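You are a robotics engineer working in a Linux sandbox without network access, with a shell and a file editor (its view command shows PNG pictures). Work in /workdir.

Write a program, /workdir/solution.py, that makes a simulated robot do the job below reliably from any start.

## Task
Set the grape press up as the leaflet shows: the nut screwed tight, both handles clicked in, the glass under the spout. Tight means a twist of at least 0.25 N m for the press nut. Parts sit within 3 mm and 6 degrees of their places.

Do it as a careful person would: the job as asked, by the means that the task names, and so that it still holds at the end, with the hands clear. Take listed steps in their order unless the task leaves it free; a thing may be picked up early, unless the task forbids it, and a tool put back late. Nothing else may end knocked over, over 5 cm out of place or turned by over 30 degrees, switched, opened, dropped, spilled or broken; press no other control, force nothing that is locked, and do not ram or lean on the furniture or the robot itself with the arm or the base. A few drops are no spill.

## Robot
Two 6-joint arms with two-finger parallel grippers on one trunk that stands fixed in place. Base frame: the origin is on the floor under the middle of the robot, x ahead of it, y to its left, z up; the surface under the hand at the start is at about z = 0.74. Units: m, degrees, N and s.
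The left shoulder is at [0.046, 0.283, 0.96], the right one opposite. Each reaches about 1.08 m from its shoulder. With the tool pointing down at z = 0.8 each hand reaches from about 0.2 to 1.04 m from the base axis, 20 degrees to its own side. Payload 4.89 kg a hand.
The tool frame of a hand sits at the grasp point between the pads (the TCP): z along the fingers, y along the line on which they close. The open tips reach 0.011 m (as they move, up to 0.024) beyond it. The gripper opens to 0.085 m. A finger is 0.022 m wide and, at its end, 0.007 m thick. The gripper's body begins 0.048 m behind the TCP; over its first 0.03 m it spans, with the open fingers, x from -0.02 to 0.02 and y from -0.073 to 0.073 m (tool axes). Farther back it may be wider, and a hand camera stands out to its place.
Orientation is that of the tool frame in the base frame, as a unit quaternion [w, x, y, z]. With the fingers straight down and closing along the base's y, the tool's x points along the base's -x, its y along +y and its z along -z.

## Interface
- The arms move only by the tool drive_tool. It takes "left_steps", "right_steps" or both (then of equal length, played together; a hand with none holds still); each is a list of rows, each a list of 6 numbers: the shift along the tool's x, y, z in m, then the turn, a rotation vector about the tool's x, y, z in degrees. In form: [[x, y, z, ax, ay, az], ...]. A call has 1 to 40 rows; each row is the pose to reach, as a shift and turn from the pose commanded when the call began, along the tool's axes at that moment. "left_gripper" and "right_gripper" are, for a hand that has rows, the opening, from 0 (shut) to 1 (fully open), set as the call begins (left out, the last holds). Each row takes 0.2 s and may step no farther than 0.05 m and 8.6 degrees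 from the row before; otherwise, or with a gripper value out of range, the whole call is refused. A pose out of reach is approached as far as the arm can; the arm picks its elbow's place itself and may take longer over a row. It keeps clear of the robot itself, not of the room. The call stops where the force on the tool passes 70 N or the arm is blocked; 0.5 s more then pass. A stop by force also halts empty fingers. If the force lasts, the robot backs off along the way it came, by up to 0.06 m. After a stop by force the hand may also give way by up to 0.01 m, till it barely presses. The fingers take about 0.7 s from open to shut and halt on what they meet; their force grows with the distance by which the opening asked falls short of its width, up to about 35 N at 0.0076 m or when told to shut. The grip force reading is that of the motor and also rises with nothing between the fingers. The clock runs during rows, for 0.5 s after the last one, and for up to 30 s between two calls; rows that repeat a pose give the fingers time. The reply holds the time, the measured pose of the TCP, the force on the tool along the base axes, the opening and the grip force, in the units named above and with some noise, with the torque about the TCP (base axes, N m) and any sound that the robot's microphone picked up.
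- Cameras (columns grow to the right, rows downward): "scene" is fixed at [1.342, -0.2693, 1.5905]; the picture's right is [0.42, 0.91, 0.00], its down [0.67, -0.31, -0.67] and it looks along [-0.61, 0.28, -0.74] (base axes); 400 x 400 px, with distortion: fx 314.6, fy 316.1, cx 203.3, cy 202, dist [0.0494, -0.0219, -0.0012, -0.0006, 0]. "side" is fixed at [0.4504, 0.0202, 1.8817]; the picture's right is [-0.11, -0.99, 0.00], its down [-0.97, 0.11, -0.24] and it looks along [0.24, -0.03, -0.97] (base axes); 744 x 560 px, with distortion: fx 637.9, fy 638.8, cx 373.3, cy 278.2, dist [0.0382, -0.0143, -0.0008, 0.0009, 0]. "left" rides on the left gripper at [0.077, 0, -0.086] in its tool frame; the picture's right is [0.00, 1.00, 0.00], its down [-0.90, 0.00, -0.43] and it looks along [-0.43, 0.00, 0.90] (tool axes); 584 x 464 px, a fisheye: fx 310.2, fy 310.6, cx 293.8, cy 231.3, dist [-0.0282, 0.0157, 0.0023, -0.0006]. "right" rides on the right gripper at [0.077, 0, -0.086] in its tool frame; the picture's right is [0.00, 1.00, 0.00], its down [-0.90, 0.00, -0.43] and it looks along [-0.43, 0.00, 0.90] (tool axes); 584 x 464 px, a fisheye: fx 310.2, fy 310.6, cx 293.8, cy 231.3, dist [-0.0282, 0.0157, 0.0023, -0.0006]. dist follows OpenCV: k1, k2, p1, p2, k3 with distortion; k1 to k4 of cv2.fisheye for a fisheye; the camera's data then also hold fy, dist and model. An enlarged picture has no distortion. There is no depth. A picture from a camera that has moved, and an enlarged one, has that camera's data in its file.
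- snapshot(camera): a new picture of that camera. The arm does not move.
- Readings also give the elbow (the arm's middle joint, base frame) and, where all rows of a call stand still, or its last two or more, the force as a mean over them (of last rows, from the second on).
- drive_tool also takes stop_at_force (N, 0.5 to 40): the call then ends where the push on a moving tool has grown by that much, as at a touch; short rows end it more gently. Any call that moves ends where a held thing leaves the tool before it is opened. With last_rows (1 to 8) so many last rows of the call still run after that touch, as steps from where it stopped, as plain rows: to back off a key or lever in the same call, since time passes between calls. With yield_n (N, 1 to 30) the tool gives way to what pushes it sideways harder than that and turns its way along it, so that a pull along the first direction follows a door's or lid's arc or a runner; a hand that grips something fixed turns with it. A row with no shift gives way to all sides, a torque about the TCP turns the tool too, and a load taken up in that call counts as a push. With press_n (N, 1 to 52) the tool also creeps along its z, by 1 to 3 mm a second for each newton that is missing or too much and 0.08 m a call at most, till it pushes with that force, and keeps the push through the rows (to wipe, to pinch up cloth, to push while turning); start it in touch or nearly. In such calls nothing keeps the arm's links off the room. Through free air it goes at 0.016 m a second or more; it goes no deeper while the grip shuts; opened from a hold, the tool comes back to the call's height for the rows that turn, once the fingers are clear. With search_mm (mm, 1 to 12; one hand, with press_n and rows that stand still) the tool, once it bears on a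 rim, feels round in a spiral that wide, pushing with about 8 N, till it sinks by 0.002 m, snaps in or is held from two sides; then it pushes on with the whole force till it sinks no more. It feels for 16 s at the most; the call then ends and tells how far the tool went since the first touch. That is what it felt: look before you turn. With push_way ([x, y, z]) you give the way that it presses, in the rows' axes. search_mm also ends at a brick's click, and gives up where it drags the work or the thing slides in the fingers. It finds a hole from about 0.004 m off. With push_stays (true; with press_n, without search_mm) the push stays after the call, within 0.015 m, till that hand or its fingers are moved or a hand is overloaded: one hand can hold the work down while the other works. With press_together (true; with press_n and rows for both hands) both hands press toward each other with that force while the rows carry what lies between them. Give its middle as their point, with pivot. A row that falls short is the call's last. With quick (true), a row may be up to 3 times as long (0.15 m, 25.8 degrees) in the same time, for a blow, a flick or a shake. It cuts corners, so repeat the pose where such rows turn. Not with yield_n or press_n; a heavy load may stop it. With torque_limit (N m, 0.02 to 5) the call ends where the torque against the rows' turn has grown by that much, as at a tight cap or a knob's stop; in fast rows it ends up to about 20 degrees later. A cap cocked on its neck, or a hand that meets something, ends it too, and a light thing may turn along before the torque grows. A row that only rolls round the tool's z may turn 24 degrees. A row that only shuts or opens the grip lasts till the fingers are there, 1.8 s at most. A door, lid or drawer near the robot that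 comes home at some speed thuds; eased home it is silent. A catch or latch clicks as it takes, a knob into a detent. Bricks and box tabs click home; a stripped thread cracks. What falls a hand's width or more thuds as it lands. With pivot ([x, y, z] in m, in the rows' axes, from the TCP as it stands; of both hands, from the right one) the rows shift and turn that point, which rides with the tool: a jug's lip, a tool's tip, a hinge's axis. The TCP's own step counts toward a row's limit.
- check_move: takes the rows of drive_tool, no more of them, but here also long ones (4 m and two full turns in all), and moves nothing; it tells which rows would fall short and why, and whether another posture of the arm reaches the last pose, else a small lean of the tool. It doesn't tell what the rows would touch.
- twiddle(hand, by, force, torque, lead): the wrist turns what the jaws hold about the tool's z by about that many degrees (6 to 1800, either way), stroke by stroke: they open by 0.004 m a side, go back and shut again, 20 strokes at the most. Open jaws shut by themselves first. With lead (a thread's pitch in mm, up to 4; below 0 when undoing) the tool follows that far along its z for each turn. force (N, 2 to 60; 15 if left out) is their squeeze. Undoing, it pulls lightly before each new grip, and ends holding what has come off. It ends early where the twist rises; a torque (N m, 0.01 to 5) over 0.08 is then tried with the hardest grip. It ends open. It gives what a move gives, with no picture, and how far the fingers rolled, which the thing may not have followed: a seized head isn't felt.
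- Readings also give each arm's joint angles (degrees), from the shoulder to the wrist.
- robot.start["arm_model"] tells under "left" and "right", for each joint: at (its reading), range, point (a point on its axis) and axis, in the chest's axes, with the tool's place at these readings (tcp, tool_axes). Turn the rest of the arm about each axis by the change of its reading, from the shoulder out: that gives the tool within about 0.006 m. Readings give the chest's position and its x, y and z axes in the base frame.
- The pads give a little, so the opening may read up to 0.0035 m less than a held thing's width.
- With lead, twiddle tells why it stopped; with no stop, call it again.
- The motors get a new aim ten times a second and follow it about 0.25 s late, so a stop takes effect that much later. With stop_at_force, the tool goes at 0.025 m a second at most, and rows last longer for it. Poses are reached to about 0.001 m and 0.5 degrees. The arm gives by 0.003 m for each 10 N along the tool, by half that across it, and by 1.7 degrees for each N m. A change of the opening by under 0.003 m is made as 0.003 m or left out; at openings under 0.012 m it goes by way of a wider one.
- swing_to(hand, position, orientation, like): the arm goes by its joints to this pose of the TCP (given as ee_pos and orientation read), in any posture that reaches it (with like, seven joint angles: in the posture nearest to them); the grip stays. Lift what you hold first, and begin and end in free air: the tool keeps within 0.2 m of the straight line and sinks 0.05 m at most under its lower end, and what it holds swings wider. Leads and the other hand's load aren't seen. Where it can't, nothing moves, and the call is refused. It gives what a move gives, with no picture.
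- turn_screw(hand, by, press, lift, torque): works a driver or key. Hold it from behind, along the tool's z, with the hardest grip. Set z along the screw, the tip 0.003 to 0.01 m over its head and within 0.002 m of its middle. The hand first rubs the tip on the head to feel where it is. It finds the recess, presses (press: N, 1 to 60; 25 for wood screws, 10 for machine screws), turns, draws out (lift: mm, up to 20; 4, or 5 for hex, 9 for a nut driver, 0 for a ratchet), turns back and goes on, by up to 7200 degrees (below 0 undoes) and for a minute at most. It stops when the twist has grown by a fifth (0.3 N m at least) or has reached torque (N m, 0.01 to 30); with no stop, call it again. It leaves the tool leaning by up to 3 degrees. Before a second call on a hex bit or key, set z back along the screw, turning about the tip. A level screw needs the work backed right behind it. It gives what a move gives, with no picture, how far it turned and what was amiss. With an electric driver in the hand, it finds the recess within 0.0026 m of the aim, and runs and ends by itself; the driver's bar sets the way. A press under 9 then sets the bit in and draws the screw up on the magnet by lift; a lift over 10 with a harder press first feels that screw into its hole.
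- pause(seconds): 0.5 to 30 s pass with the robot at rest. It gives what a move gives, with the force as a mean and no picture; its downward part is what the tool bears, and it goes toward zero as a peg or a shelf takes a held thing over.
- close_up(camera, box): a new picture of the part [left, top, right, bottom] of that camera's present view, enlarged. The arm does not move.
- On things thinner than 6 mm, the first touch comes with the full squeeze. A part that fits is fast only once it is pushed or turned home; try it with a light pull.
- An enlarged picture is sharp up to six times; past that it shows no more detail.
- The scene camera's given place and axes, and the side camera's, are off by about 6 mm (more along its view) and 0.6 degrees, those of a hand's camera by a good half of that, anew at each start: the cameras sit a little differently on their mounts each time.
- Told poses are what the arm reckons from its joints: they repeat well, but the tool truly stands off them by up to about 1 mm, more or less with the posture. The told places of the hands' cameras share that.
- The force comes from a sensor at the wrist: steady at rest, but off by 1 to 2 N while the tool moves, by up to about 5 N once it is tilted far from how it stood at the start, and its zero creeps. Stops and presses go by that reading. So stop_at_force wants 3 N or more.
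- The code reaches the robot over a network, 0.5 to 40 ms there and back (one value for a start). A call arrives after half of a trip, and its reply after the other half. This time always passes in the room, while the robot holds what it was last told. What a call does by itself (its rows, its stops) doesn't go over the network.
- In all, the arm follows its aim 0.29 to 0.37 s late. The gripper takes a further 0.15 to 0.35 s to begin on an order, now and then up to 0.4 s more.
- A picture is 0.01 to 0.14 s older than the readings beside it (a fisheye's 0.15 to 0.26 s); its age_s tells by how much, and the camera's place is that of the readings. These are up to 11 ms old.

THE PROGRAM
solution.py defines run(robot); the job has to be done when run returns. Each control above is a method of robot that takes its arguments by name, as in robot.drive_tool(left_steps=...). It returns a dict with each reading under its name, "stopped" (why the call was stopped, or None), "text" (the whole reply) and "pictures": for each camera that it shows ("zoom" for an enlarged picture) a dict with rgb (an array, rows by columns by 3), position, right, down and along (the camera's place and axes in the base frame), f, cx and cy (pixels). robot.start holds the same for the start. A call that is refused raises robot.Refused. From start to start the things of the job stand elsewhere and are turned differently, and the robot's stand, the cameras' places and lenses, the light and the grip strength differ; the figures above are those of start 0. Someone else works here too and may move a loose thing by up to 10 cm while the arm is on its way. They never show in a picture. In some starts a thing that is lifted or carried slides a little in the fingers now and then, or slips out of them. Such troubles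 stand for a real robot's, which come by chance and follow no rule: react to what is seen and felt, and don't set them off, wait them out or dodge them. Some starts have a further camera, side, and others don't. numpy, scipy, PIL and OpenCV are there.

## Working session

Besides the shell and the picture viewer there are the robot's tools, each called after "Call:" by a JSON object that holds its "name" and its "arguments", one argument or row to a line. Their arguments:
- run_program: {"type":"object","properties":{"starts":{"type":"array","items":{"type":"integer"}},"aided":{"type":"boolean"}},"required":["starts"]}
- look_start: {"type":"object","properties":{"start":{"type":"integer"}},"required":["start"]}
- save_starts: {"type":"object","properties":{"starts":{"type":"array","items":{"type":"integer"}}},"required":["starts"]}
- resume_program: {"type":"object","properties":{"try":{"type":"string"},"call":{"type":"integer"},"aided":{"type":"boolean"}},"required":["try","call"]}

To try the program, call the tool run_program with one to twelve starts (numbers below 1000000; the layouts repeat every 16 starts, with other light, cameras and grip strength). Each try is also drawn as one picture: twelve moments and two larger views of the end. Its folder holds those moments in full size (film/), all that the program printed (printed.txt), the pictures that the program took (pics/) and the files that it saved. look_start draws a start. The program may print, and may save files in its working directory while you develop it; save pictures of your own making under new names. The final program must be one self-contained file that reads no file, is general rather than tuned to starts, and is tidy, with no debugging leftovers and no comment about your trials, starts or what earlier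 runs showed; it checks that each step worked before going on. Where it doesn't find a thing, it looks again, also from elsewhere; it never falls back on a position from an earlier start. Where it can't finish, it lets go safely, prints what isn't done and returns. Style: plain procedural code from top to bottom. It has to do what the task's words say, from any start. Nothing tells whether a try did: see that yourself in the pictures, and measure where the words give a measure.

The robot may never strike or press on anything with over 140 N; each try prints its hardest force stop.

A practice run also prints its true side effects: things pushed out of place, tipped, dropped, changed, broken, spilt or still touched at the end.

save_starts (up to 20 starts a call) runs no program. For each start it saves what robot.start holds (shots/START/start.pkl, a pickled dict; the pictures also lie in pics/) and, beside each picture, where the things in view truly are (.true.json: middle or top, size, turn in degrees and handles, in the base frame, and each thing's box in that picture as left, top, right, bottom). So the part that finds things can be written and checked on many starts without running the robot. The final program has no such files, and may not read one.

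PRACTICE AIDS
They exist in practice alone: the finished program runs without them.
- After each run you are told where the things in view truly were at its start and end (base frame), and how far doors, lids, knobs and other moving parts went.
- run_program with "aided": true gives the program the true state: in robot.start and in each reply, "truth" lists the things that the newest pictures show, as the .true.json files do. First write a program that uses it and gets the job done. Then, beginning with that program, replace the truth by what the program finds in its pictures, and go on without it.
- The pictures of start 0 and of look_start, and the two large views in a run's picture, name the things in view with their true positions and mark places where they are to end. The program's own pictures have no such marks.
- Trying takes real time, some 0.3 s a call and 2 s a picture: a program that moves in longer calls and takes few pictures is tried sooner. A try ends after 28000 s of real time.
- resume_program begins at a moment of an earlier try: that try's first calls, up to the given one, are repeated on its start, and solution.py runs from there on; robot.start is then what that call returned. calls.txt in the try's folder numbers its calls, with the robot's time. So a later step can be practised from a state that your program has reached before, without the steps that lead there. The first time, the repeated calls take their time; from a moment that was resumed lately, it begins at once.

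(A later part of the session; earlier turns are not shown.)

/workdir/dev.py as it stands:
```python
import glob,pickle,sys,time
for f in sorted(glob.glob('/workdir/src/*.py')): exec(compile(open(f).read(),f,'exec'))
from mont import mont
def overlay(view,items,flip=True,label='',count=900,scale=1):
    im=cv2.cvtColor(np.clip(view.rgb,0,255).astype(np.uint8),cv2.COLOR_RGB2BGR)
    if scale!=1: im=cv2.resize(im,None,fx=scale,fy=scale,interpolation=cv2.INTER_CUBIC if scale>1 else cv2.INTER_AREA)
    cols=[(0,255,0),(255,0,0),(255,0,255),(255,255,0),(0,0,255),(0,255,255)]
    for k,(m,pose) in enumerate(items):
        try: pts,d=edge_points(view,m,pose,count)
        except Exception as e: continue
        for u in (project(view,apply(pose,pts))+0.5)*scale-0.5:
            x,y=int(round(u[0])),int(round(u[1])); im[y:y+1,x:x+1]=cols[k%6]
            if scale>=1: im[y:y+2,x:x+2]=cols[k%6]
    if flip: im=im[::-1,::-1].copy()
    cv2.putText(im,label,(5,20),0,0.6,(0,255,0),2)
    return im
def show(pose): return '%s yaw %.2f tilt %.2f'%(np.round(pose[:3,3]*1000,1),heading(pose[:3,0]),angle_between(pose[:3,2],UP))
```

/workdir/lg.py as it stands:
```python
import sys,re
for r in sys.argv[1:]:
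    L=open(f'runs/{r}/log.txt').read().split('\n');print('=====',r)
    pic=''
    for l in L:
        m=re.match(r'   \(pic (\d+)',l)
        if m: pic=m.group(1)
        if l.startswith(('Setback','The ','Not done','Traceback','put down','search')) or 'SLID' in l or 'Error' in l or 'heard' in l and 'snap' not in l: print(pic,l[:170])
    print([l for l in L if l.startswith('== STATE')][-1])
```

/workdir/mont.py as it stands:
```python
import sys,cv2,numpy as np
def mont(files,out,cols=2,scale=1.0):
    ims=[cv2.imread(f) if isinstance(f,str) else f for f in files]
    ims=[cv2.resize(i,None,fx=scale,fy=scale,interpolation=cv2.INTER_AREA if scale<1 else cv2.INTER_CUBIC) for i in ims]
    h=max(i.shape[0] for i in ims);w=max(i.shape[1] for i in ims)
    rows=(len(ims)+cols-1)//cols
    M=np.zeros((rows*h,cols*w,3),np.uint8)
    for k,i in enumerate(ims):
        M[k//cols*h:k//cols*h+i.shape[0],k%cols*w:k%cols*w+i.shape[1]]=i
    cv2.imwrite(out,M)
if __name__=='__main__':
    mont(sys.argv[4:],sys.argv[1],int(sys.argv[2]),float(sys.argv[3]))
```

```bash
cd /workdir && python lg.py 020_start24 020_start25 020_start26 020_start27 020_start28 020_start29; grep -h HARNESS runs/020_start2*/log.txt | cut -c1-100
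```

```text
===== 020_start24
40 Setback: harness drop
56    [149 drive_tool:  | ['heard: thud']]
56 Setback: harness drop
86 Setback: no loose half round board is to be seen
112 Setback: no loose half round board is to be seen
138 Setback: no loose half round board is to be seen
164 Setback: no loose half round board is to be seen
190 Setback: no loose half round board is to be seen
216 Setback: no loose half round board is to be seen
242 Setback: no loose half round board is to be seen
242 Not done: the half round board isn't in its place.
242 Not done: the notched block isn't in its place.
242 Not done: the notched block isn't in its place.
242 Not done: the notched block isn't in its place.
242 Not done: the notched block isn't in its place.
242 Not done: the thrust plate isn't in its place.
242 Not done: the nut isn't in its place.
242 Not done: the handle isn't in its place.
242 Not done: the handle isn't in its place.
242 Not done: the glass isn't in its place.
== STATE setback9 call 535 t 928.0 real 837 cpu 211
===== 020_start25
31    [76 drive_tool:  | ['heard: thud']]
31 Setback: harness drop
41 Setback: there is no way to hold the grate
47 Setback: there is no way to hold the grate
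53 Setback: there is no way to hold the grate
59 Setback: there is no way to hold the grate
65 Setback: there is no way to hold the grate
71 Setback: there is no way to hold the grate
77 Setback: there is no way to hold the grate
77 Not done: the grate isn't in its place.
77 Not done: the half round board isn't in its place.
77 Not done: the half round board isn't in its place.
77 Not done: the notched block isn't in its place.
77 Not done: the notched block isn't in its place.
77 Not done: the notched block isn't in its place.
77 Not done: the notched block isn't in its place.
77 Not done: the thrust plate isn't in its place.
77 Not done: the nut isn't in its place.
77 Not done: the handle isn't in its place.
77 Not done: the handle isn't in its place.
77 Not done: the glass isn't in its place.
== STATE setback8 call 189 t 485.8 real 357 cpu 73
===== 020_start26
31 Setback: harness drop
47    [120 drive_tool:  | ['heard: thud']]
47 Setback: harness drop
89 Setback: the notched block doesn't go in
90 put down notched block [ 831.  -266.9  765.1] yaw -0.0 tilt 0.3
111 Setback: harness drop
120 Traceback (most recent call last):
120 ValueError: Non-positive determinant (left-handed or null coordinate frame) in rotation matrix 0: [[0.41546155 0.49266165 0.01173665]
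== STATE crash call 352 t 738.5 real 615 cpu 90
===== 020_start27
40 Setback: harness drop
47 Setback: the half round board has slipped out of the fingers
63 Setback: harness drop
99 Setback: no loose half round board is to be seen
125 Setback: no loose half round board is to be seen
151 Setback: no loose half round board is to be seen
177 Setback: no loose half round board is to be seen
203 Setback: no loose half round board is to be seen
229 Setback: no loose half round board is to be seen
255 Setback: no loose half round board is to be seen
255 Not done: the half round board isn't in its place.
255 Not done: the notched block isn't in its place.
255 Not done: the notched block isn't in its place.
255 Not done: the notched block isn't in its place.
255 Not done: the notched block isn't in its place.
255 Not done: the thrust plate isn't in its place.
255 Not done: the nut isn't in its place.
255 Not done: the handle isn't in its place.
255 Not done: the handle isn't in its place.
255 Not done: the glass isn't in its place.
== STATE setback10 call 562 t 966.7 real 881 cpu 220
===== 020_start28
39    [101 drive_tool:  | ['heard: thud']]
39 Setback: harness drop
55    [146 drive_tool:  | ['heard: thud']]
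55 Setback: harness drop
107 Setback: harness drop
152 Setback: there is no free way for the left arm
160 Setback: there is no way to hold the handle
166 Setback: there is no way to hold the handle
172 Setback: there is no way to hold the handle
178 Setback: there is no way to hold the handle
184 Setback: there is no way to hold the handle
190 Setback: there is no way to hold the handle
196 Setback: there is no way to hold the handle
202 Setback: there is no way to hold the handle
202 Not done: the handle isn't in its place.
202 Not done: the glass isn't in its place.
== STATE setback12 call 637 t 1535.4 real 1222 cpu 197
===== 020_start29
31    [76 drive_tool:  | ['heard: thud']]
31 Setback: harness drop
47 Setback: the half round board has moved
54    [135 drive_tool:  | ['heard: thud']]
54 Setback: harness drop
79 Setback: harness drop
96 Setback: the right arm doesn't get there
96 Setback: the left arm doesn't get there
96 Setback: the right arm doesn't get there
96 Setback: the right arm doesn't get there
96 Setback: the right arm doesn't get there
96 Setback: the right arm doesn't get there
96 Setback: the right arm doesn't get there
96 Setback: the right arm doesn't get there
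96    [303 drive_tool:  | ['heard: thud']]
96 Not done: the notched block isn't in its place.
96 Not done: the notched block isn't in its place.
96 Not done: the notched block isn't in its place.
96 Not done: the thrust plate isn't in its place.
96 Not done: the nut isn't in its place.
96 Not done: the handle isn't in its place.
96 Not done: the handle isn't in its place.
96 Not done: the glass isn't in its place.
== STATE setback12 call 300 t 611.9 real 538 cpu 86
HARNESS drops half round board [ 723.6 -263.8  814.5] yaw -132.8 tilt 38.9
HARNESS drops half round board [ 569.6 -234.7  917.8] yaw -112.6 tilt 46.3
HARNESS drops grate [ 731.5 -188.7  893.2] yaw -36.0 tilt 57.1
HARNESS drops grate [ 586.9 -386.6  887.7] yaw 148.4 tilt 76.4
HARNESS drops half round board [721.7 158.8 883. ] yaw 56.8 tilt 32.4
HARNESS drops notched block [614.4 230.7 880.8] yaw 27.5 tilt 81.2
HARNESS drops half round board [665.7 247.3 884. ] yaw 3.2 tilt 50.6
HARNESS drops half round board [ 608.2 -247.8  876.9] yaw 165.6 tilt 64.3
HARNESS drops half round board [ 744.  -352.5  867.2] yaw 99.7 tilt 38.6
HARNESS drops half round board [673.4  77.1 948.6] yaw 67.1 tilt 83.5
HARNESS drops thrust plate [736.5 215.4 879.9] yaw 10.6 tilt 67.7
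HARNESS drops grate [ 651.7 -200.   854.3] yaw 171.6 tilt 68.1
HARNESS drops half round board [ 612.6 -159.8  874.9] yaw -53.2 tilt 40.1
HARNESS drops notched block [725.5 411.5 834.6] yaw 87.2 tilt 50.0
```

```bash
cd /workdir && cat pv.py; cat off.py; cat lst.py; sed -n '/HARNESS/,$p' runs/020_start24/log.txt | sed -n '1,110p' | cut -c1-170
```

```text
"""pv.py run pic... : pictures of a run with the program's belief (just after the picture) drawn in"""
from dev import *
np.set_printoptions(suppress=True,linewidth=200)
KINDS={k.name:k for k in (PRESS_KIND, LEAFLET_KIND, BOARD_KIND) + SEARCH_ORDER}
def pics(run): return pickle.load(open(f'/workdir/runs/{run}/pics.pkl','rb'))
def view(p):
    v=make_view(dict(rgb=cv2.imdecode(p['jpg'],1),right=p['camera'][:3,0],down=p['camera'][:3,1],along=p['camera'][:3,2],position=p['camera'][:3,3],f=p['f'],cx=p['centre'][0],cy=p['centre'][1]))
    v.tool=p['tool'];v.screens=apply(v.tool,gripper(round(p['opening']/MM)).screens);v.p=p
    return v
if __name__=='__main__':
    P=pics(sys.argv[1]);ims=[]
    args=[a for a in sys.argv[2:] if a[0]!='+'];raw='+raw' in sys.argv
    for i in map(int,args):
        v=view(P[i]);things=P[min(i+1,len(P)-1) if '+next' in sys.argv else i]['things']
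        ims.append(overlay(v,[] if raw else [(FINE_PRESS if n=='press' else KINDS[n].model,pose) for n,pose in things if n not in('parts board',)],label=str(i),count=500))
    n=len(ims);mont(ims,'v/a.png',2 if n<=4 else 3 if n<=9 else 4,1 if n<=4 else 0.7 if n<=9 else 0.5)
import sys,pickle,time,glob
for f in sorted(glob.glob('/workdir/src/*.py')): exec(compile(open(f).read(),f,'exec'))
exec(open('/workdir/x_dev.py').read().replace("open('log.txt', 'w')","sys.stdout"))
def state(run,label): return thaw(Record(start=None),pickle.load(open(f'/workdir/runs/{run}/states.pkl','rb'))[label])
import json,glob,pickle,sys
for s in map(int,sys.argv[1:]):
    d=pickle.load(open(f'shots/{s}/start.pkl','rb'))
    print('== start',s,list(d['pictures'].keys()),d['left_ee_pos'],d['right_ee_pos'],d['chest position'])
    seen={}
    for f in sorted(glob.glob(f'shots/{s}/pics/*.true.json')):
        for t in json.load(open(f))['things']:
            seen[(t['name'],tuple(t['centre']))]=t
    for k in sorted(seen):
        t=seen[k];print('  %-24s'%t['name'],t['centre'],t['size'],'yaw',t['yaw'],'tilt',t['tilt'],t['foot_top_z'], {a:b for a,b in t.items() if a not in('name','centre','size','yaw','tilt','foot_top_z','box')} or '')
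HARNESS drops half round board [ 723.6 -263.8  814.5] yaw -132.8 tilt 38.9
Setback: harness drop
== STATE setback1 call 102 t 236.2 real 232 cpu 53
   (pic 41 call 104 t=239) 
   (pic 42 call 106 t=241) 
   (pic 43 call 108 t=244) 
   (pic 44 call 110 t=245) 
found half round board [ 722.8 -252.3  752.3] yaw -169.4 tilt 23.1 0.67
   (pic 45 call 113 t=257) 
   (pic 46 call 115 t=261) 
refit half round board [621.9 296.2 753. ] yaw -178.8 tilt 1.6 0.67 [0.66 0.67]
holds left 70 12
holds right 74 16
hold -1.77 1.85 0.012 [[-0.966, 0.0, -0.259, 0.025], [0.0, 1.0, 0.0, 0.027], [0.259, 0.0, -0.966, 0.041]]
   (pic 47 call 119 t=278) 
before taking [0.2 -0.6 -0.5 -1.2 0.3 -0.3] 0.8
grip 0.0179 0.0 24.9 [ 0.4 -0.1  0. ]
   (pic 48 call 125 t=296) TRUE held off (tool axes) [ 0.9 -0.3 -0.2] tilt 1 (thought 0)
in hand [0.1 0.3 0.2 0.4 -0.3 0.5] 0.8 
   (pic 49 call 126 t=296) TRUE held off (tool axes) [ 1.  -0.7 -0.6] tilt 1 (thought 1)
press [-0.4 -1.1 -0.0 -0.1 -0.0 0.3] [0.66]
   (pic 50 call 129 t=302) TRUE held off (tool axes) [ 1.2 -0.  -0.3] tilt 1 (thought 0)
in hand [-0.0 0.0 0.0 0.2 -0.2 0.1] 0.82 
   (pic 51 call 130 t=302) TRUE held off (tool axes) [ 1.3 -0.1 -0.5] tilt 1 (thought 0)
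press [0.5 0.2 -0.1 -0.1 -0.0 -0.1] [0.64]
touch 0.4 [-0.1 -0.2  0.3]
   (pic 52 call 136 t=316) 
   (pic 53 call 138 t=319) 
press [-0.3 0.2 -0.1 0.1 -0.1 -0.2] [0.63 0.59]
refit half round board [637.1  65.4 869. ] yaw -9.8 tilt 1.1 0.66 [0.58 0.72]
SITS half round board [ 0.4 -0.  -0.3] 1.1
== STATE open10 call 138 t 319.4 real 284 cpu 62
   (pic 54 call 140 t=324) 
   (pic 55 call 142 t=328) 
refit half round board [ 722.6 -252.1  750.2] yaw -170.3 tilt 23.8 0.73 [0.67 0.81]
holds right 88 20
hold -1.34 1.85 0.012 [[0.966, -0.0, 0.259, -0.025], [-0.0, -1.0, 0.0, 0.027], [0.259, -0.0, -0.966, 0.041]]
   (pic 56 call 144 t=333) 
before taking [0.4 0.2 -0.3 0.3 -0.3 0.1] 0.83
grip 0.0179 0.1 24.7 [-0.4  0.3  0.7]
HARNESS drops half round board [ 569.6 -234.7  917.8] yaw -112.6 tilt 46.3
   [149 drive_tool:  | ['heard: thud']]
Setback: harness drop
== STATE setback2 call 149 t 347.0 real 300 cpu 64
   (pic 57 call 151 t=351) 
   (pic 58 call 153 t=353) 
   (pic 59 call 155 t=355) 
   (pic 60 call 157 t=357) 
   (pic 61 call 160 t=367) 
   (pic 62 call 162 t=370) 
   (pic 63 call 164 t=372) 
   (pic 64 call 166 t=374) 
   (pic 65 call 168 t=376) 
   (pic 66 call 170 t=378) 
   (pic 67 call 172 t=381) 
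   (pic 68 call 174 t=383) 
   (pic 69 call 176 t=385) 
   (pic 70 call 178 t=387) 
   (pic 71 call 180 t=389) 
   (pic 72 call 182 t=392) 
   (pic 73 call 184 t=394) 
   (pic 74 call 187 t=400) 
   (pic 75 call 189 t=402) 
   (pic 76 call 191 t=405) 
   (pic 77 call 193 t=407) 
   (pic 78 call 195 t=409) 
   (pic 79 call 197 t=412) 
   (pic 80 call 199 t=414) 
   (pic 81 call 201 t=416) 
   (pic 82 call 203 t=418) 
   (pic 83 call 205 t=420) 
   (pic 84 call 207 t=422) 
   (pic 85 call 209 t=424) 
   (pic 86 call 211 t=426) 
Setback: no loose half round board is to be seen
== STATE setback3 call 211 t 426.4 real 383 cpu 90
   (pic 87 call 214 t=452) 
   (pic 88 call 216 t=454) 
   (pic 89 call 218 t=456) 
   (pic 90 call 220 t=459) 
   (pic 91 call 222 t=461) 
   (pic 92 call 224 t=463) 
   (pic 93 call 226 t=466) 
   (pic 94 call 228 t=468) 
   (pic 95 call 230 t=470) 
   (pic 96 call 232 t=472) 
   (pic 97 call 234 t=474) 
   (pic 98 call 236 t=476) 
   (pic 99 call 238 t=478) 
   (pic 100 call 241 t=485) 
   (pic 101 call 243 t=487) 
   (pic 102 call 245 t=490) 
   (pic 103 call 247 t=492) 
   (pic 104 call 249 t=494) 
   (pic 105 call 251 t=496) 
   (pic 106 call 253 t=499) 
   (pic 107 call 255 t=501) 
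   (pic 108 call 257 t=503) 
   (pic 109 call 259 t=505) 
   (pic 110 call 261 t=507) 
   (pic 111 call 263 t=510) 
   (pic 112 call 265 t=512) 
Setback: no loose half round board is to be seen
== STATE setback4 call 265 t 511.6 real 464 cpu 110
   (pic 113 call 268 t=536) 
   (pic 114 call 270 t=538) 
   (pic 115 call 272 t=541) 
   (pic 116 call 274 t=543) 
   (pic 117 call 276 t=546) 
   (pic 118 call 278 t=548) 
```

```bash
cd /workdir && python pv.py 020_start24 57 58 59 60 +raw
```

```text
(no output)
```

View /workdir/v/a.png

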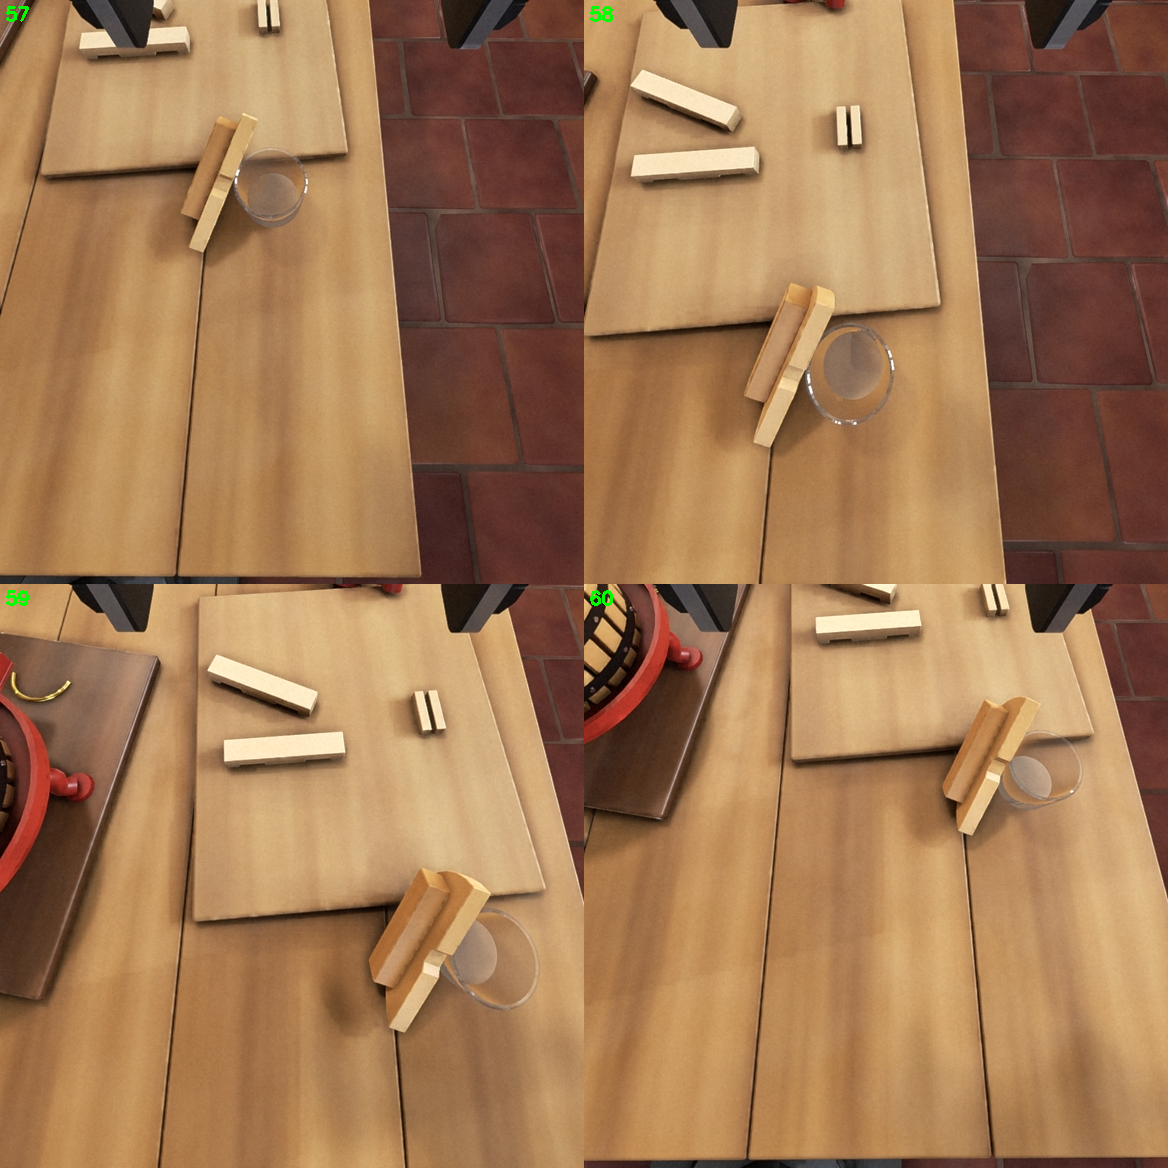

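```bash
cd /workdir && python pv.py 020_start25 36 37 +next && cp v/a.png v/b1.png && python pv.py 020_start27 64 66 +raw && cp v/a.png v/b2.png && python mont.py v/a.png 1 1 v/b1.png v/b2.png; sed -n '/HARNESS/,$p' runs/020_start25/log.txt | sed -n '1,30p' | cut -c1-170; echo; grep -v '(pic' runs/020_start26/log.txt | tail -75 | cut -c1-190
```

```text
HARNESS drops grate [ 731.5 -188.7  893.2] yaw -36.0 tilt 57.1
   [76 drive_tool:  | ['heard: thud']]
Setback: harness drop
== STATE setback1 call 76 t 176.5 real 191 cpu 49
   (pic 32 call 78 t=180) 
   (pic 33 call 80 t=182) 
   (pic 34 call 82 t=184) 
   (pic 35 call 84 t=186) 
found grate [ 750.3 -130.5  754.3] yaw -155.7 tilt 87.1 0.82
   (pic 36 call 86 t=190) 
   (pic 37 call 88 t=194) 
refit grate [ 750.4 -130.6  753.8] yaw -129.1 tilt 87.1 0.6 [0.6  0.61]
holds right 0 11
holds left 0 3
   (pic 38 call 91 t=203) 
   (pic 39 call 93 t=207) 
refit grate [ 750.3 -130.8  753.8] yaw -119.9 tilt 87.5 0.58 [0.57 0.58]
holds right 0 11
holds left 0 3
   (pic 40 call 96 t=216) 
   (pic 41 call 98 t=220) 
refit grate [ 750.6 -130.8  754. ] yaw -117.9 tilt 87.5 0.57 [0.56 0.59]
holds right 0 11
holds left 0 3
Setback: there is no way to hold the grate
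== STATE setback2 call 99 t 224.9 real 216 cpu 54
   (pic 42 call 101 t=229) 
   (pic 43 call 103 t=235) 
refit grate [ 750.5 -130.9  754. ] yaw -116.3 tilt 86.1 0.56 [0.5  0.61]
holds right 0 11

press [0.0 0.1 0.3 -0.0 -0.0 0.0] [0.63 0.67]
refit grate [635.5 -74.7 817.6] yaw -176.8 tilt 1.8 0.57 [0.52 0.61]
SITS grate [-0.6  0.3 -0.7] 1.9
refit notched block [756.2 227.1 761.1] yaw 100.5 tilt 0.7 0.8 [0.72 0.84]
holds left 199 26
hold -2.22 2.5 0.012 [[1.0, -0.0, 0.0, 0.03], [-0.0, -1.0, 0.0, 0.0], [0.0, -0.0, -1.0, 0.024]]
before taking [0.0 0.1 -0.1 0.2 0.0 -0.0] 0.93
grip 0.018 -0.0 41.1 [-0.2  0.9  1.1]
in hand [-0.2 0.1 -0.3 -0.0 0.1 0.1] 0.79 
press [0.4 0.1 -0.3 0.0 0.0 -0.2] [0.7]
in hand [-0.0 0.0 -0.1 -0.0 -0.2 -0.1] 0.86 
press [-0.2 -0.0 -0.1 0.0 0.0 0.0] [0.71]
touch 0.8 [-0.1  0.8  2. ]
press [0.2 -0.3 0.0 -0.0 -0.0 -0.1] [0.65 0.7 ]
refit notched block [700.1 -70.  901.3] yaw 93.7 tilt 0.3 0.72 [0.67 0.79]
refit notched block [753.4 -66.3 901.6] yaw 93.5 tilt 0.6 0.79 [0.77 0.81]
SITS notched block [-0.1  0.  -0.5] 0.3
SITS notched block [ 0.5 -0.2 -0.4] 0.6
== STATE open7 call 318 t 659.0 real 553 cpu 81
refit notched block [762.6 343.2 760.8] yaw 173.4 tilt 1.1 0.83 [0.82 0.84]
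holds left 46 26
hold -2.0 2.5 0.012 [[-1.0, 0.0, 0.0, 0.03], [0.0, 1.0, 0.0, 0.0], [0.0, 0.0, -1.0, 0.024]]
before taking [0.0 0.1 0.0 -0.6 -0.0 0.0] 0.96
grip 0.018 0.1 40.0 [-0.6  0.7  0.3]
HARNESS drops notched block [614.4 230.7 880.8] yaw 27.5 tilt 81.2
Setback: harness drop
== STATE setback4 call 329 t 686.7 real 571 cpu 83
found notched block [529.4 248.5 749.1] yaw 141.4 tilt 179.9 0.72
refit notched block [528.6 249.1 749.5] yaw 141.4 tilt 179.6 0.57 [0.57 0.57]
holds left 44 26
holds right 46 34
hold -1.58 2.0 0.012 [[-1.0, -0.0, 0.0, 0.0], [0.0, -1.0, 0.0, 0.0], [0.0, -0.0, 1.0, -0.021]]
before taking [0.1 -0.1 -0.1 0.7 0.7 -0.0] 0.75
grip 0.018 -0.0 41.0 [-0.3  0.8  1.1]
in hand [-0.0 0.1 0.2 0.0 -0.7 -0.2] 0.72 
hold -2.28 2.5 0.012 [[1.0, -0.0, 0.0, 0.03], [-0.0, -1.0, 0.0, 0.0], [0.0, -0.0, -1.0, 0.024]]
Traceback (most recent call last):
  File "solution.py", line 1932, in run
    script(job)
    ~~~~~~^^^^^
  File "solution.py", line 1952, in script
    work(job)
    ~~~~^^^^^
  File "solution.py", line 1851, in work
    fill(job, open_seats(job)[0])
    ~~~~^^^^^^^^^^^^^^^^^^^^^^^^^
  File "solution.py", line 1809, in fill
    elif not inspect(mount(job, seat), layer(job, seat.layer)):
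                     ~~~~~^^^^^^^^^^^
  File "solution.py", line 1548, in mount
    arm, hold = fetch(job, seat)
                ~~~~~^^^^^^^^^^^
  File "solution.py", line 1482, in fetch
    return other_arm(arm), hand_over(arm, part, plans, views)
                           ~~~~~~~~~^^^^^^^^^^^^^^^^^^^^^^^^^
  File "solution.py", line 1453, in hand_over
    seize(taker, part, changed(hold, pose=part.pose @ inverse(pose) @ hold.pose))
    ~~~~~^^^^^^^^^^^^^^^^^^^^^^^^^^^^^^^^^^^^^^^^^^^^^^^^^^^^^^^^^^^^^^^^^^^^^^^^
  File "solution.py", line 1378, in seize
    pose = fit_pose(views, part.model, part.pose, 0.002, spread)
  File "solution.py", line 504, in fit_pose
    matrix, side = np.diag(stiffness), -stiffness * np.r_[difference(pose, start), np.zeros(6)]
                                                          ~~~~~~~~~~^^^^^^^^^^^^^
  File "solution.py", line 89, in difference
    return np.r_[pose[:3, 3] - start[:3, 3], np.radians(turn_vector(pose[:3, :3] @ start[:3, :3].T))]
                                                        ~~~~~~~~~~~^^^^^^^^^^^^^^^^^^^^^^^^^^^^^^^^
  File "solution.py", line 38, in turn_vector
    return Rotation.from_matrix(matrix).as_rotvec(degrees=True)
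           ~~~~~~~~~~~~~~~~~~~~^^^^^^^^
  File "scipy/spatial/transform/_rotation.pyx", line 1143, in scipy.spatial.transform._rotation.Rotation.from_matrix
ValueError: Non-positive determinant (left-handed or null coordinate frame) in rotation matrix 0: [[0.41546155 0.49266165 0.01173665]
 [0.49266165 0.58420689 0.01391753]
 [0.01173665 0.01391753 0.00033156]].

== STATE crash call 352 t 738.5 real 615 cpu 90
```

View /workdir/v/a.png

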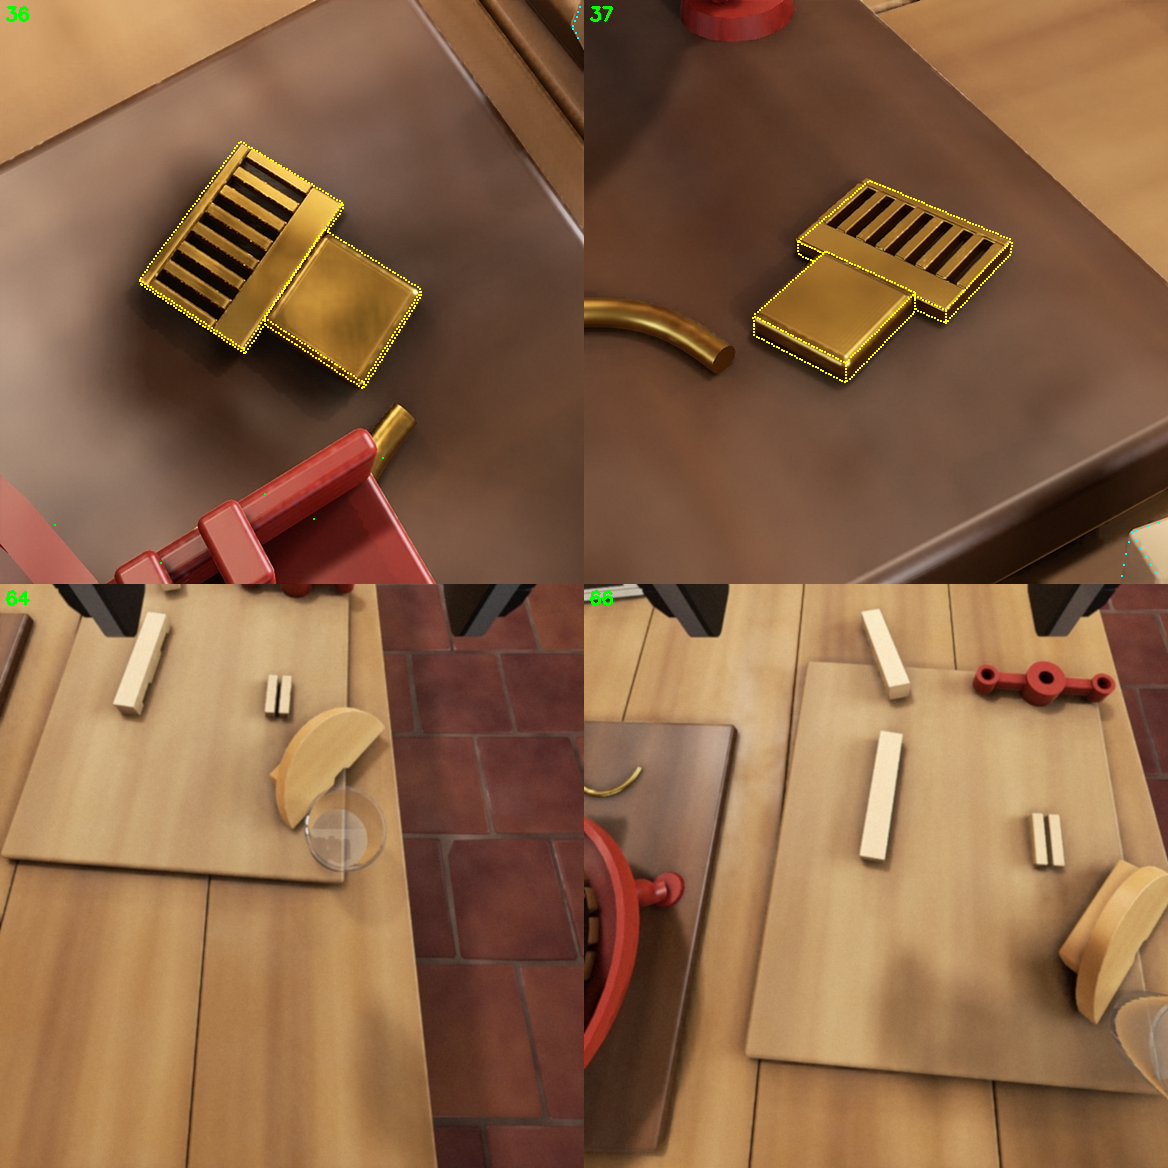

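```bash
cd /workdir && grep -v '(pic' runs/020_start28/log.txt | sed -n '/STATE open2 /,/STATE setback6/p' | cut -c1-190; echo; sed -n '/STATE setback4/,$p' runs/020_start29/log.txt | grep -v '(pic' | head -70 | cut -c1-220
```

```text
== STATE open2 call 516 t 1150.1 real 985 cpu 106
refit handle [919.1  90.4 751.5] yaw 173.4 tilt 89.8 0.71 [0.7  0.72]
holds left 0 144
holds right 0 185
refit handle [919.7  90.1 751. ] yaw 173.3 tilt 89.9 0.67 [0.62 0.73]
holds left 0 144
holds right 0 185
refit handle [919.3  90.1 751. ] yaw 174.2 tilt 90.2 0.75 [0.74 0.75]
holds left 0 144
holds right 0 185
Setback: there is no way to hold the handle
== STATE setback5 call 532 t 1199.6 real 1012 cpu 117
refit handle [919.5  89.7 750.7] yaw 173.2 tilt 89.9 0.66 [0.64 0.67]
holds left 0 144
holds right 0 185
refit handle [919.4  90.4 750.9] yaw 174.0 tilt 90.1 0.74 [0.73 0.75]
holds left 0 144
holds right 0 185
refit handle [919.4  89.9 750.8] yaw 174.5 tilt 90.3 0.73 [0.73 0.73]
holds left 0 144
holds right 0 185
Setback: there is no way to hold the handle
== STATE setback6 call 547 t 1247.6 real 1041 cpu 129

== STATE setback4 call 204 t 449.1 real 374 cpu 74
found notched block [729.  462.3 762. ] yaw 103.3 tilt 91.9 0.78
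refit notched block [769.6 -47.5 761. ] yaw 59.1 tilt 14.7 0.78 [0.6  0.82]
holds right 128 36
hold -2.09 2.5 0.012 [[1.0, -0.0, 0.0, 0.03], [-0.0, -1.0, 0.0, 0.0], [0.0, -0.0, -1.0, 0.024]]
before taking [-0.1 -0.0 0.4 -0.3 0.0 0.1] 0.94
grip 0.0178 -0.0 22.0 [-0.6 -0.7  0. ]
in hand [0.1 -0.1 0.2 0.0 -0.7 -0.2] 0.8 
press [1.1 -1.4 -0.4 -0.0 -0.1 -0.1] [0.69]
in hand [-0.0 -0.1 0.0 -0.0 -0.1 -0.2] 0.79 
press [0.1 0.2 0.1 0.0 -0.0 -0.0] [0.68]
touch 1.8 [0.4 0.  1.8]
press [-0.2 -0.1 0.1 -0.0 0.1 -0.1] [0.66 0.67]
refit notched block [630.7 106.7 903. ] yaw 179.5 tilt 1.8 0.77 [0.76 0.79]
SITS notched block [0.6 0.4 0.9] 1.9
== STATE open8 call 237 t 511.0 real 425 cpu 80
refit notched block [792.  302.3 749.8] yaw 96.8 tilt 89.7 0.77 [0.74 0.74]
holds left 36 41
holds right 0 32
hold -2.29 2.0 0.012 [[1.0, 0.0, 0.0, 0.0], [0.0, 0.0, -1.0, 0.021], [-0.0, 1.0, 0.0, 0.0]]
before taking [-0.0 -0.1 0.1 -0.1 -0.2 -0.0] 0.77
grip 0.0178 -0.1 23.1 [-0.1  0.7 -0.5]
in hand [-0.0 -0.1 -0.1 -0.1 0.1 -0.0] 0.76 
hold -2.92 3.1 0.012 [[0.966, -0.0, -0.259, 0.033], [0.0, -1.0, 0.0, 0.0], [-0.259, -0.0, -0.966, 0.026]]
   [252 drive_tool:  | ['right hand out of reach, approached as far as the arm can: row 29 (row 29: the arm would meet the other arm; short by 0.009 m and 1.0 degrees)']]
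   [253 drive_tool:  | ['right hand out of reach, approached as far as the arm can: row 1 (row 1: the arm would meet the other arm; short by 0.008 m and 1.0 degrees)']]
   [254 drive_tool:  | ['right hand out of reach, approached as far as the arm can: row 1 (row 1: the arm would meet the other arm; short by 0.008 m and 1.0 degrees)']]
Setback: the right arm doesn't get there
== STATE setback5 call 254 t 561.9 real 463 cpu 85
   [256 drive_tool:  | ['left hand out of reach, approached as far as the arm can: row 18 (row 18: the arm would meet the other arm; short by 0.019 m and 5.0 degrees)']]
   [257 drive_tool:  | ['left hand out of reach, approached as far as the arm can: row 1 (row 1: the arm would meet the other arm; short by 0.008 m and 0.0 degrees)']]
   [258 drive_tool:  | ['left hand out of reach, approached as far as the arm can: row 1 (row 1: the arm would meet the other arm; short by 0.01 m and 0.0 degrees)']]
Setback: the left arm doesn't get there
== STATE setback6 call 258 t 574.4 real 473 cpu 86
   [259 drive_tool:  | ['right hand out of reach, approached as far as the arm can: row 1 (row 1: the arm would meet the other arm; short by 0.031 m and 3.0 degrees)']]
   [260 drive_tool:  | ['right hand out of reach, approached as far as the arm can: row 1 (row 1: the arm would meet the other arm; short by 0.01 m and 2.0 degrees)']]
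   [261 drive_tool:  | ['right hand out of reach, approached as far as the arm can: row 1 (row 1: the arm would meet the other arm; short by 0.037 m and 7.0 degrees)']]
   [262 drive_tool:  | ['right hand out of reach, approached as far as the arm can: row 1 (row 1: the arm would meet the other arm; short by 0.039 m and 7.0 degrees)']]
   [263 drive_tool:  | ['right hand out of reach, approached as far as the arm can: row 1 (row 1: the arm would meet the other arm; short by 0.01 m and 2.0 degrees)']]
   [264 drive_tool:  | ['right hand out of reach, approached as far as the arm can: row 1 (row 1: the arm would meet the other arm; short by 0.037 m and 7.0 degrees)']]
   [265 drive_tool:  | ['right hand out of reach, approached as far as the arm can: row 1 (row 1: the arm would meet the other arm; short by 0.039 m and 7.0 degrees)']]
Setback: the right arm doesn't get there
== STATE setback7 call 265 t 581.2 real 485 cpu 86
   [266 drive_tool:  | ['right hand out of reach, approached as far as the arm can: row 1 (row 1: the arm would meet the other arm; short by 0.031 m and 3.0 degrees)']]
   [267 drive_tool:  | ['right hand out of reach, approached as far as the arm can: row 1 (row 1: the arm would meet the other arm; short by 0.01 m and 2.0 degrees)']]
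   [268 drive_tool:  | ['right hand out of reach, approached as far as the arm can: row 1 (row 1: the arm would meet the other arm; short by 0.037 m and 7.0 degrees)']]
   [269 drive_tool:  | ['right hand out of reach, approached as far as the arm can: row 1 (row 1: the arm would meet the other arm; short by 0.039 m and 7.0 degrees)']]
   [270 drive_tool:  | ['right hand out of reach, approached as far as the arm can: row 1 (row 1: the arm would meet the other arm; short by 0.01 m and 2.0 degrees)']]
   [271 drive_tool:  | ['right hand out of reach, approached as far as the arm can: row 1 (row 1: the arm would meet the other arm; short by 0.037 m and 7.0 degrees)']]
   [272 drive_tool:  | ['right hand out of reach, approached as far as the arm can: row 1 (row 1: the arm would meet the other arm; short by 0.039 m and 7.0 degrees)']]
Setback: the right arm doesn't get there
== STATE setback8 call 272 t 587.4 real 497 cpu 86
   [273 drive_tool:  | ['right hand out of reach, approached as far as the arm can: row 1 (row 1: the arm would meet the other arm; short by 0.031 m and 3.0 degrees)']]
   [274 drive_tool:  | ['right hand out of reach, approached as far as the arm can: row 1 (row 1: the arm would meet the other arm; short by 0.01 m and 2.0 degrees)']]
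   [275 drive_tool:  | ['right hand out of reach, approached as far as the arm can: row 1 (row 1: the arm would meet the other arm; short by 0.037 m and 7.0 degrees)']]
   [276 drive_tool:  | ['right hand out of reach, approached as far as the arm can: row 1 (row 1: the arm would meet the other arm; short by 0.039 m and 7.0 degrees)']]
   [277 drive_tool:  | ['right hand out of reach, approached as far as the arm can: row 1 (row 1: the arm would meet the other arm; short by 0.01 m and 2.0 degrees)']]
   [278 drive_tool:  | ['right hand out of reach, approached as far as the arm can: row 1 (row 1: the arm would meet the other arm; short by 0.037 m and 7.0 degrees)']]
   [279 drive_tool:  | ['right hand out of reach, approached as far as the arm can: row 1 (row 1: the arm would meet the other arm; short by 0.039 m and 7.0 degrees)']]
Setback: the right arm doesn't get there
== STATE setback9 call 279 t 593.5 real 507 cpu 86
   [280 drive_tool:  | ['right hand out of reach, approached as far as the arm can: row 1 (row 1: the arm would meet the other arm; short by 0.031 m and 3.0 degrees)']]
   [281 drive_tool:  | ['right hand out of reach, approached as far as the arm can: row 1 (row 1: the arm would meet the other arm; short by 0.01 m and 2.0 degrees)']]
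   [282 drive_tool:  | ['right hand out of reach, approached as far as the arm can: row 1 (row 1: the arm would meet the other arm; short by 0.037 m and 7.0 degrees)']]
   [283 drive_tool:  | ['right hand out of reach, approached as far as the arm can: row 1 (row 1: the arm would meet the other arm; short by 0.039 m and 7.0 degrees)']]
   [284 drive_tool:  | ['right hand out of reach, approached as far as the arm can: row 1 (row 1: the arm would meet the other arm; short by 0.01 m and 2.0 degrees)']]
   [285 drive_tool:  | ['right hand out of reach, approached as far as the arm can: row 1 (row 1: the arm would meet the other arm; short by 0.037 m and 7.0 degrees)']]
   [286 drive_tool:  | ['right hand out of reach, approached as far as the arm can: row 1 (row 1: the arm would meet the other arm; short by 0.039 m and 7.0 degrees)']]
Setback: the right arm doesn't get there
== STATE setback10 call 286 t 599.6 real 517 cpu 86
```

```bash
cd /workdir && python pv.py 020_start28 151 152 +next && cp v/a.png v/b1.png && python pv.py 020_start29 95 96 +next && cp v/a.png v/b2.png && python mont.py v/a.png 1 1 v/b1.png v/b2.png; tail -32 runs/020_start29/calls.txt | cut -c1-200
```

```text
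277 591.8 s drive_tool
278 592.6 s drive_tool
279 593.5 s drive_tool
280 594.4 s drive_tool
281 595.3 s drive_tool
282 596.2 s drive_tool
283 597.0 s drive_tool
284 597.9 s drive_tool
285 598.8 s drive_tool
286 599.6 s drive_tool
287 600.5 s drive_tool
288 601.4 s drive_tool
289 602.3 s drive_tool
290 603.2 s drive_tool
291 604.0 s drive_tool
292 604.9 s drive_tool
293 605.8 s drive_tool
294 606.7 s drive_tool
295 607.6 s drive_tool
296 608.4 s drive_tool
297 609.3 s drive_tool
298 610.2 s drive_tool
299 611.1 s drive_tool
300 611.9 s drive_tool
301 612.8 s drive_tool
302 613.7 s drive_tool
303 615.1 s drive_tool
304 616.8 s drive_tool
305 623.4 s drive_tool
306 630.5 s drive_tool
307 631.8 s drive_tool
308 631.8 s close_up
```

View /workdir/v/a.png

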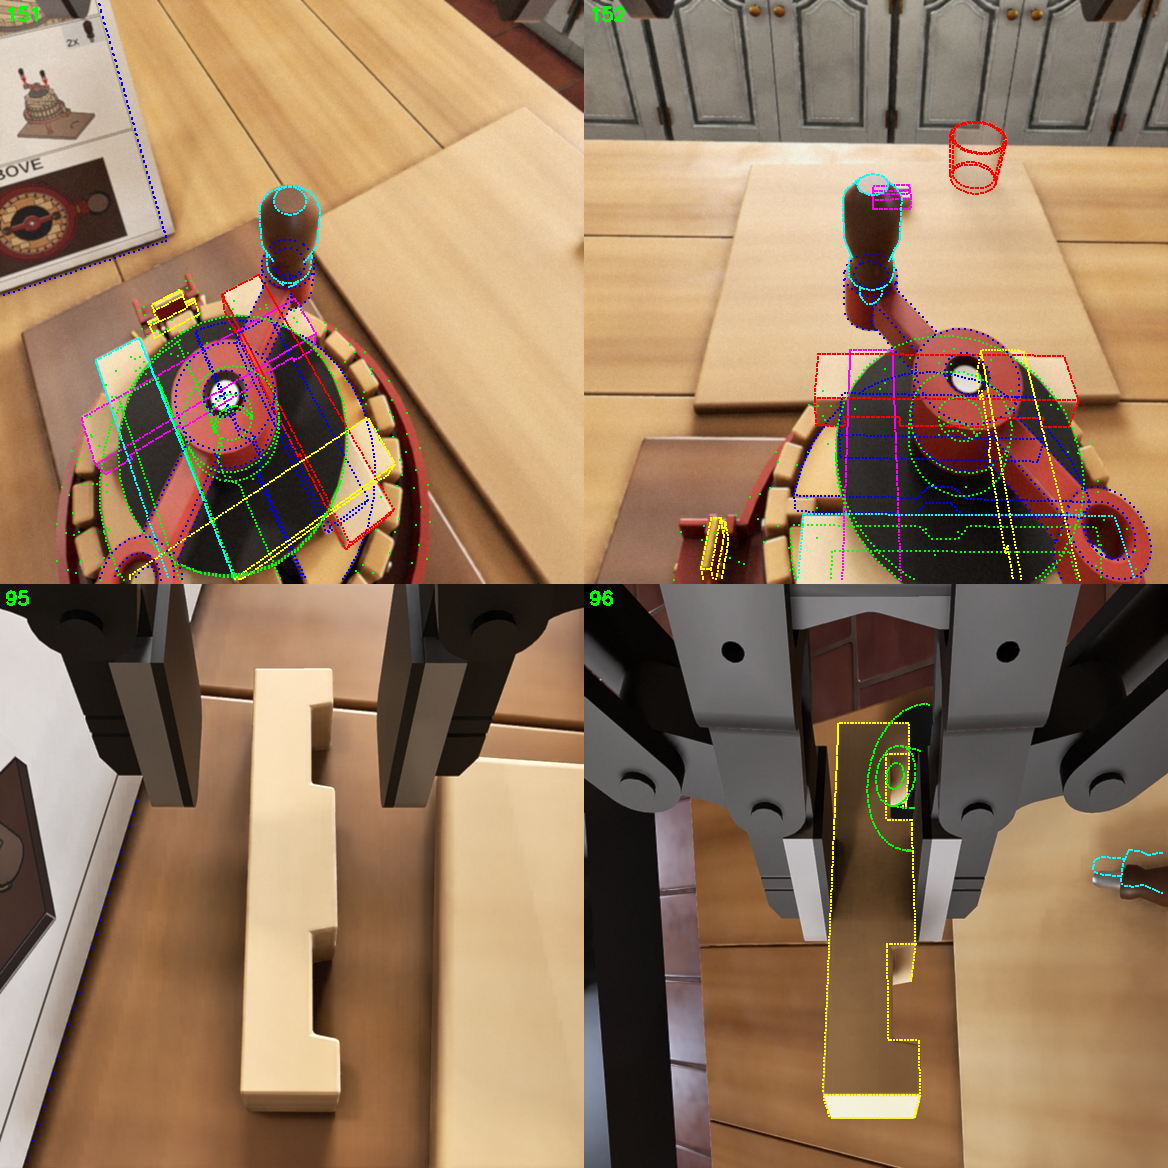

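```bash
cd /workdir && grep -n -B12 -A25 'no free way' runs/020_start28/log.txt | grep -v '(pic' | cut -c1-170; grep 'found leaflet\|found board' runs/020_start28/log.txt; python pv.py 020_start28 155 156 +next
```

```text
375-in hand [0.1 -0.2 0.5 -0.0 0.2 0.6] 0.75 
377-in hand [-0.0 -0.0 0.1 0.0 0.0 0.1] 0.73 
379-press [0.2 1.0 0.2 -0.0 -0.0 0.4] [0.28]
380-touch 0.4 [-0.9 -0.4  1.5]
383-press [0.9 -0.4 0.4 -0.1 -0.1 -0.1] [0.62 0.56]
384-refit handle [ 732.3 -160.9  982.4] yaw 138.5 tilt 0.5 0.68 [0.66 0.7 ]
385-SITS handle [-0.1 -0.3  0. ] 0.3
386-== STATE open3x call 506 t 1126.0 real 975 cpu 106
387:Setback: there is no free way for the left arm
388-== STATE setback4 call 507 t 1131.4 real 977 cpu 106
389-top [-0.1 -0.1 -1.6]
390-   [510 drive_tool:  | ['heard: snap']]
391-push 20 [-0.   0.5 -3.1] [-2.3 -1.4 21. ]
394-press [-1.7 0.3 -0.4 0.1 0.1 0.4] [0.66 0.59]
395-refit handle [ 731.6 -160.2  980.6] yaw 142.4 tilt 0.2 0.67 [0.64 0.69]
396-SITS handle [ 0.   0.1 -0.5] 0.3
397-== STATE open2 call 516 t 1150.1 real 985 cpu 106
400-refit handle [919.1  90.4 751.5] yaw 173.4 tilt 89.8 0.71 [0.7  0.72]
401-holds left 0 144
402-holds right 0 185
405-refit handle [919.7  90.1 751. ] yaw 173.3 tilt 89.9 0.67 [0.62 0.73]
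406-holds left 0 144
407-holds right 0 185
410-refit handle [919.3  90.1 751. ] yaw 174.2 tilt 90.2 0.75 [0.74 0.75]
411-holds left 0 144
412-holds right 0 185
found leaflet [920.9  55.1 738.5] yaw -8.0 tilt 0.1 0.71
found leaflet [928.7  62.9 738.7] yaw -8.6 tilt 0.2 0.45
found board [ 708.3 -371.5  740. ] yaw 2.0 tilt 0.1 0.7
found board [731.8 172.5 740. ] yaw 179.1 tilt 0.5 0.61
```

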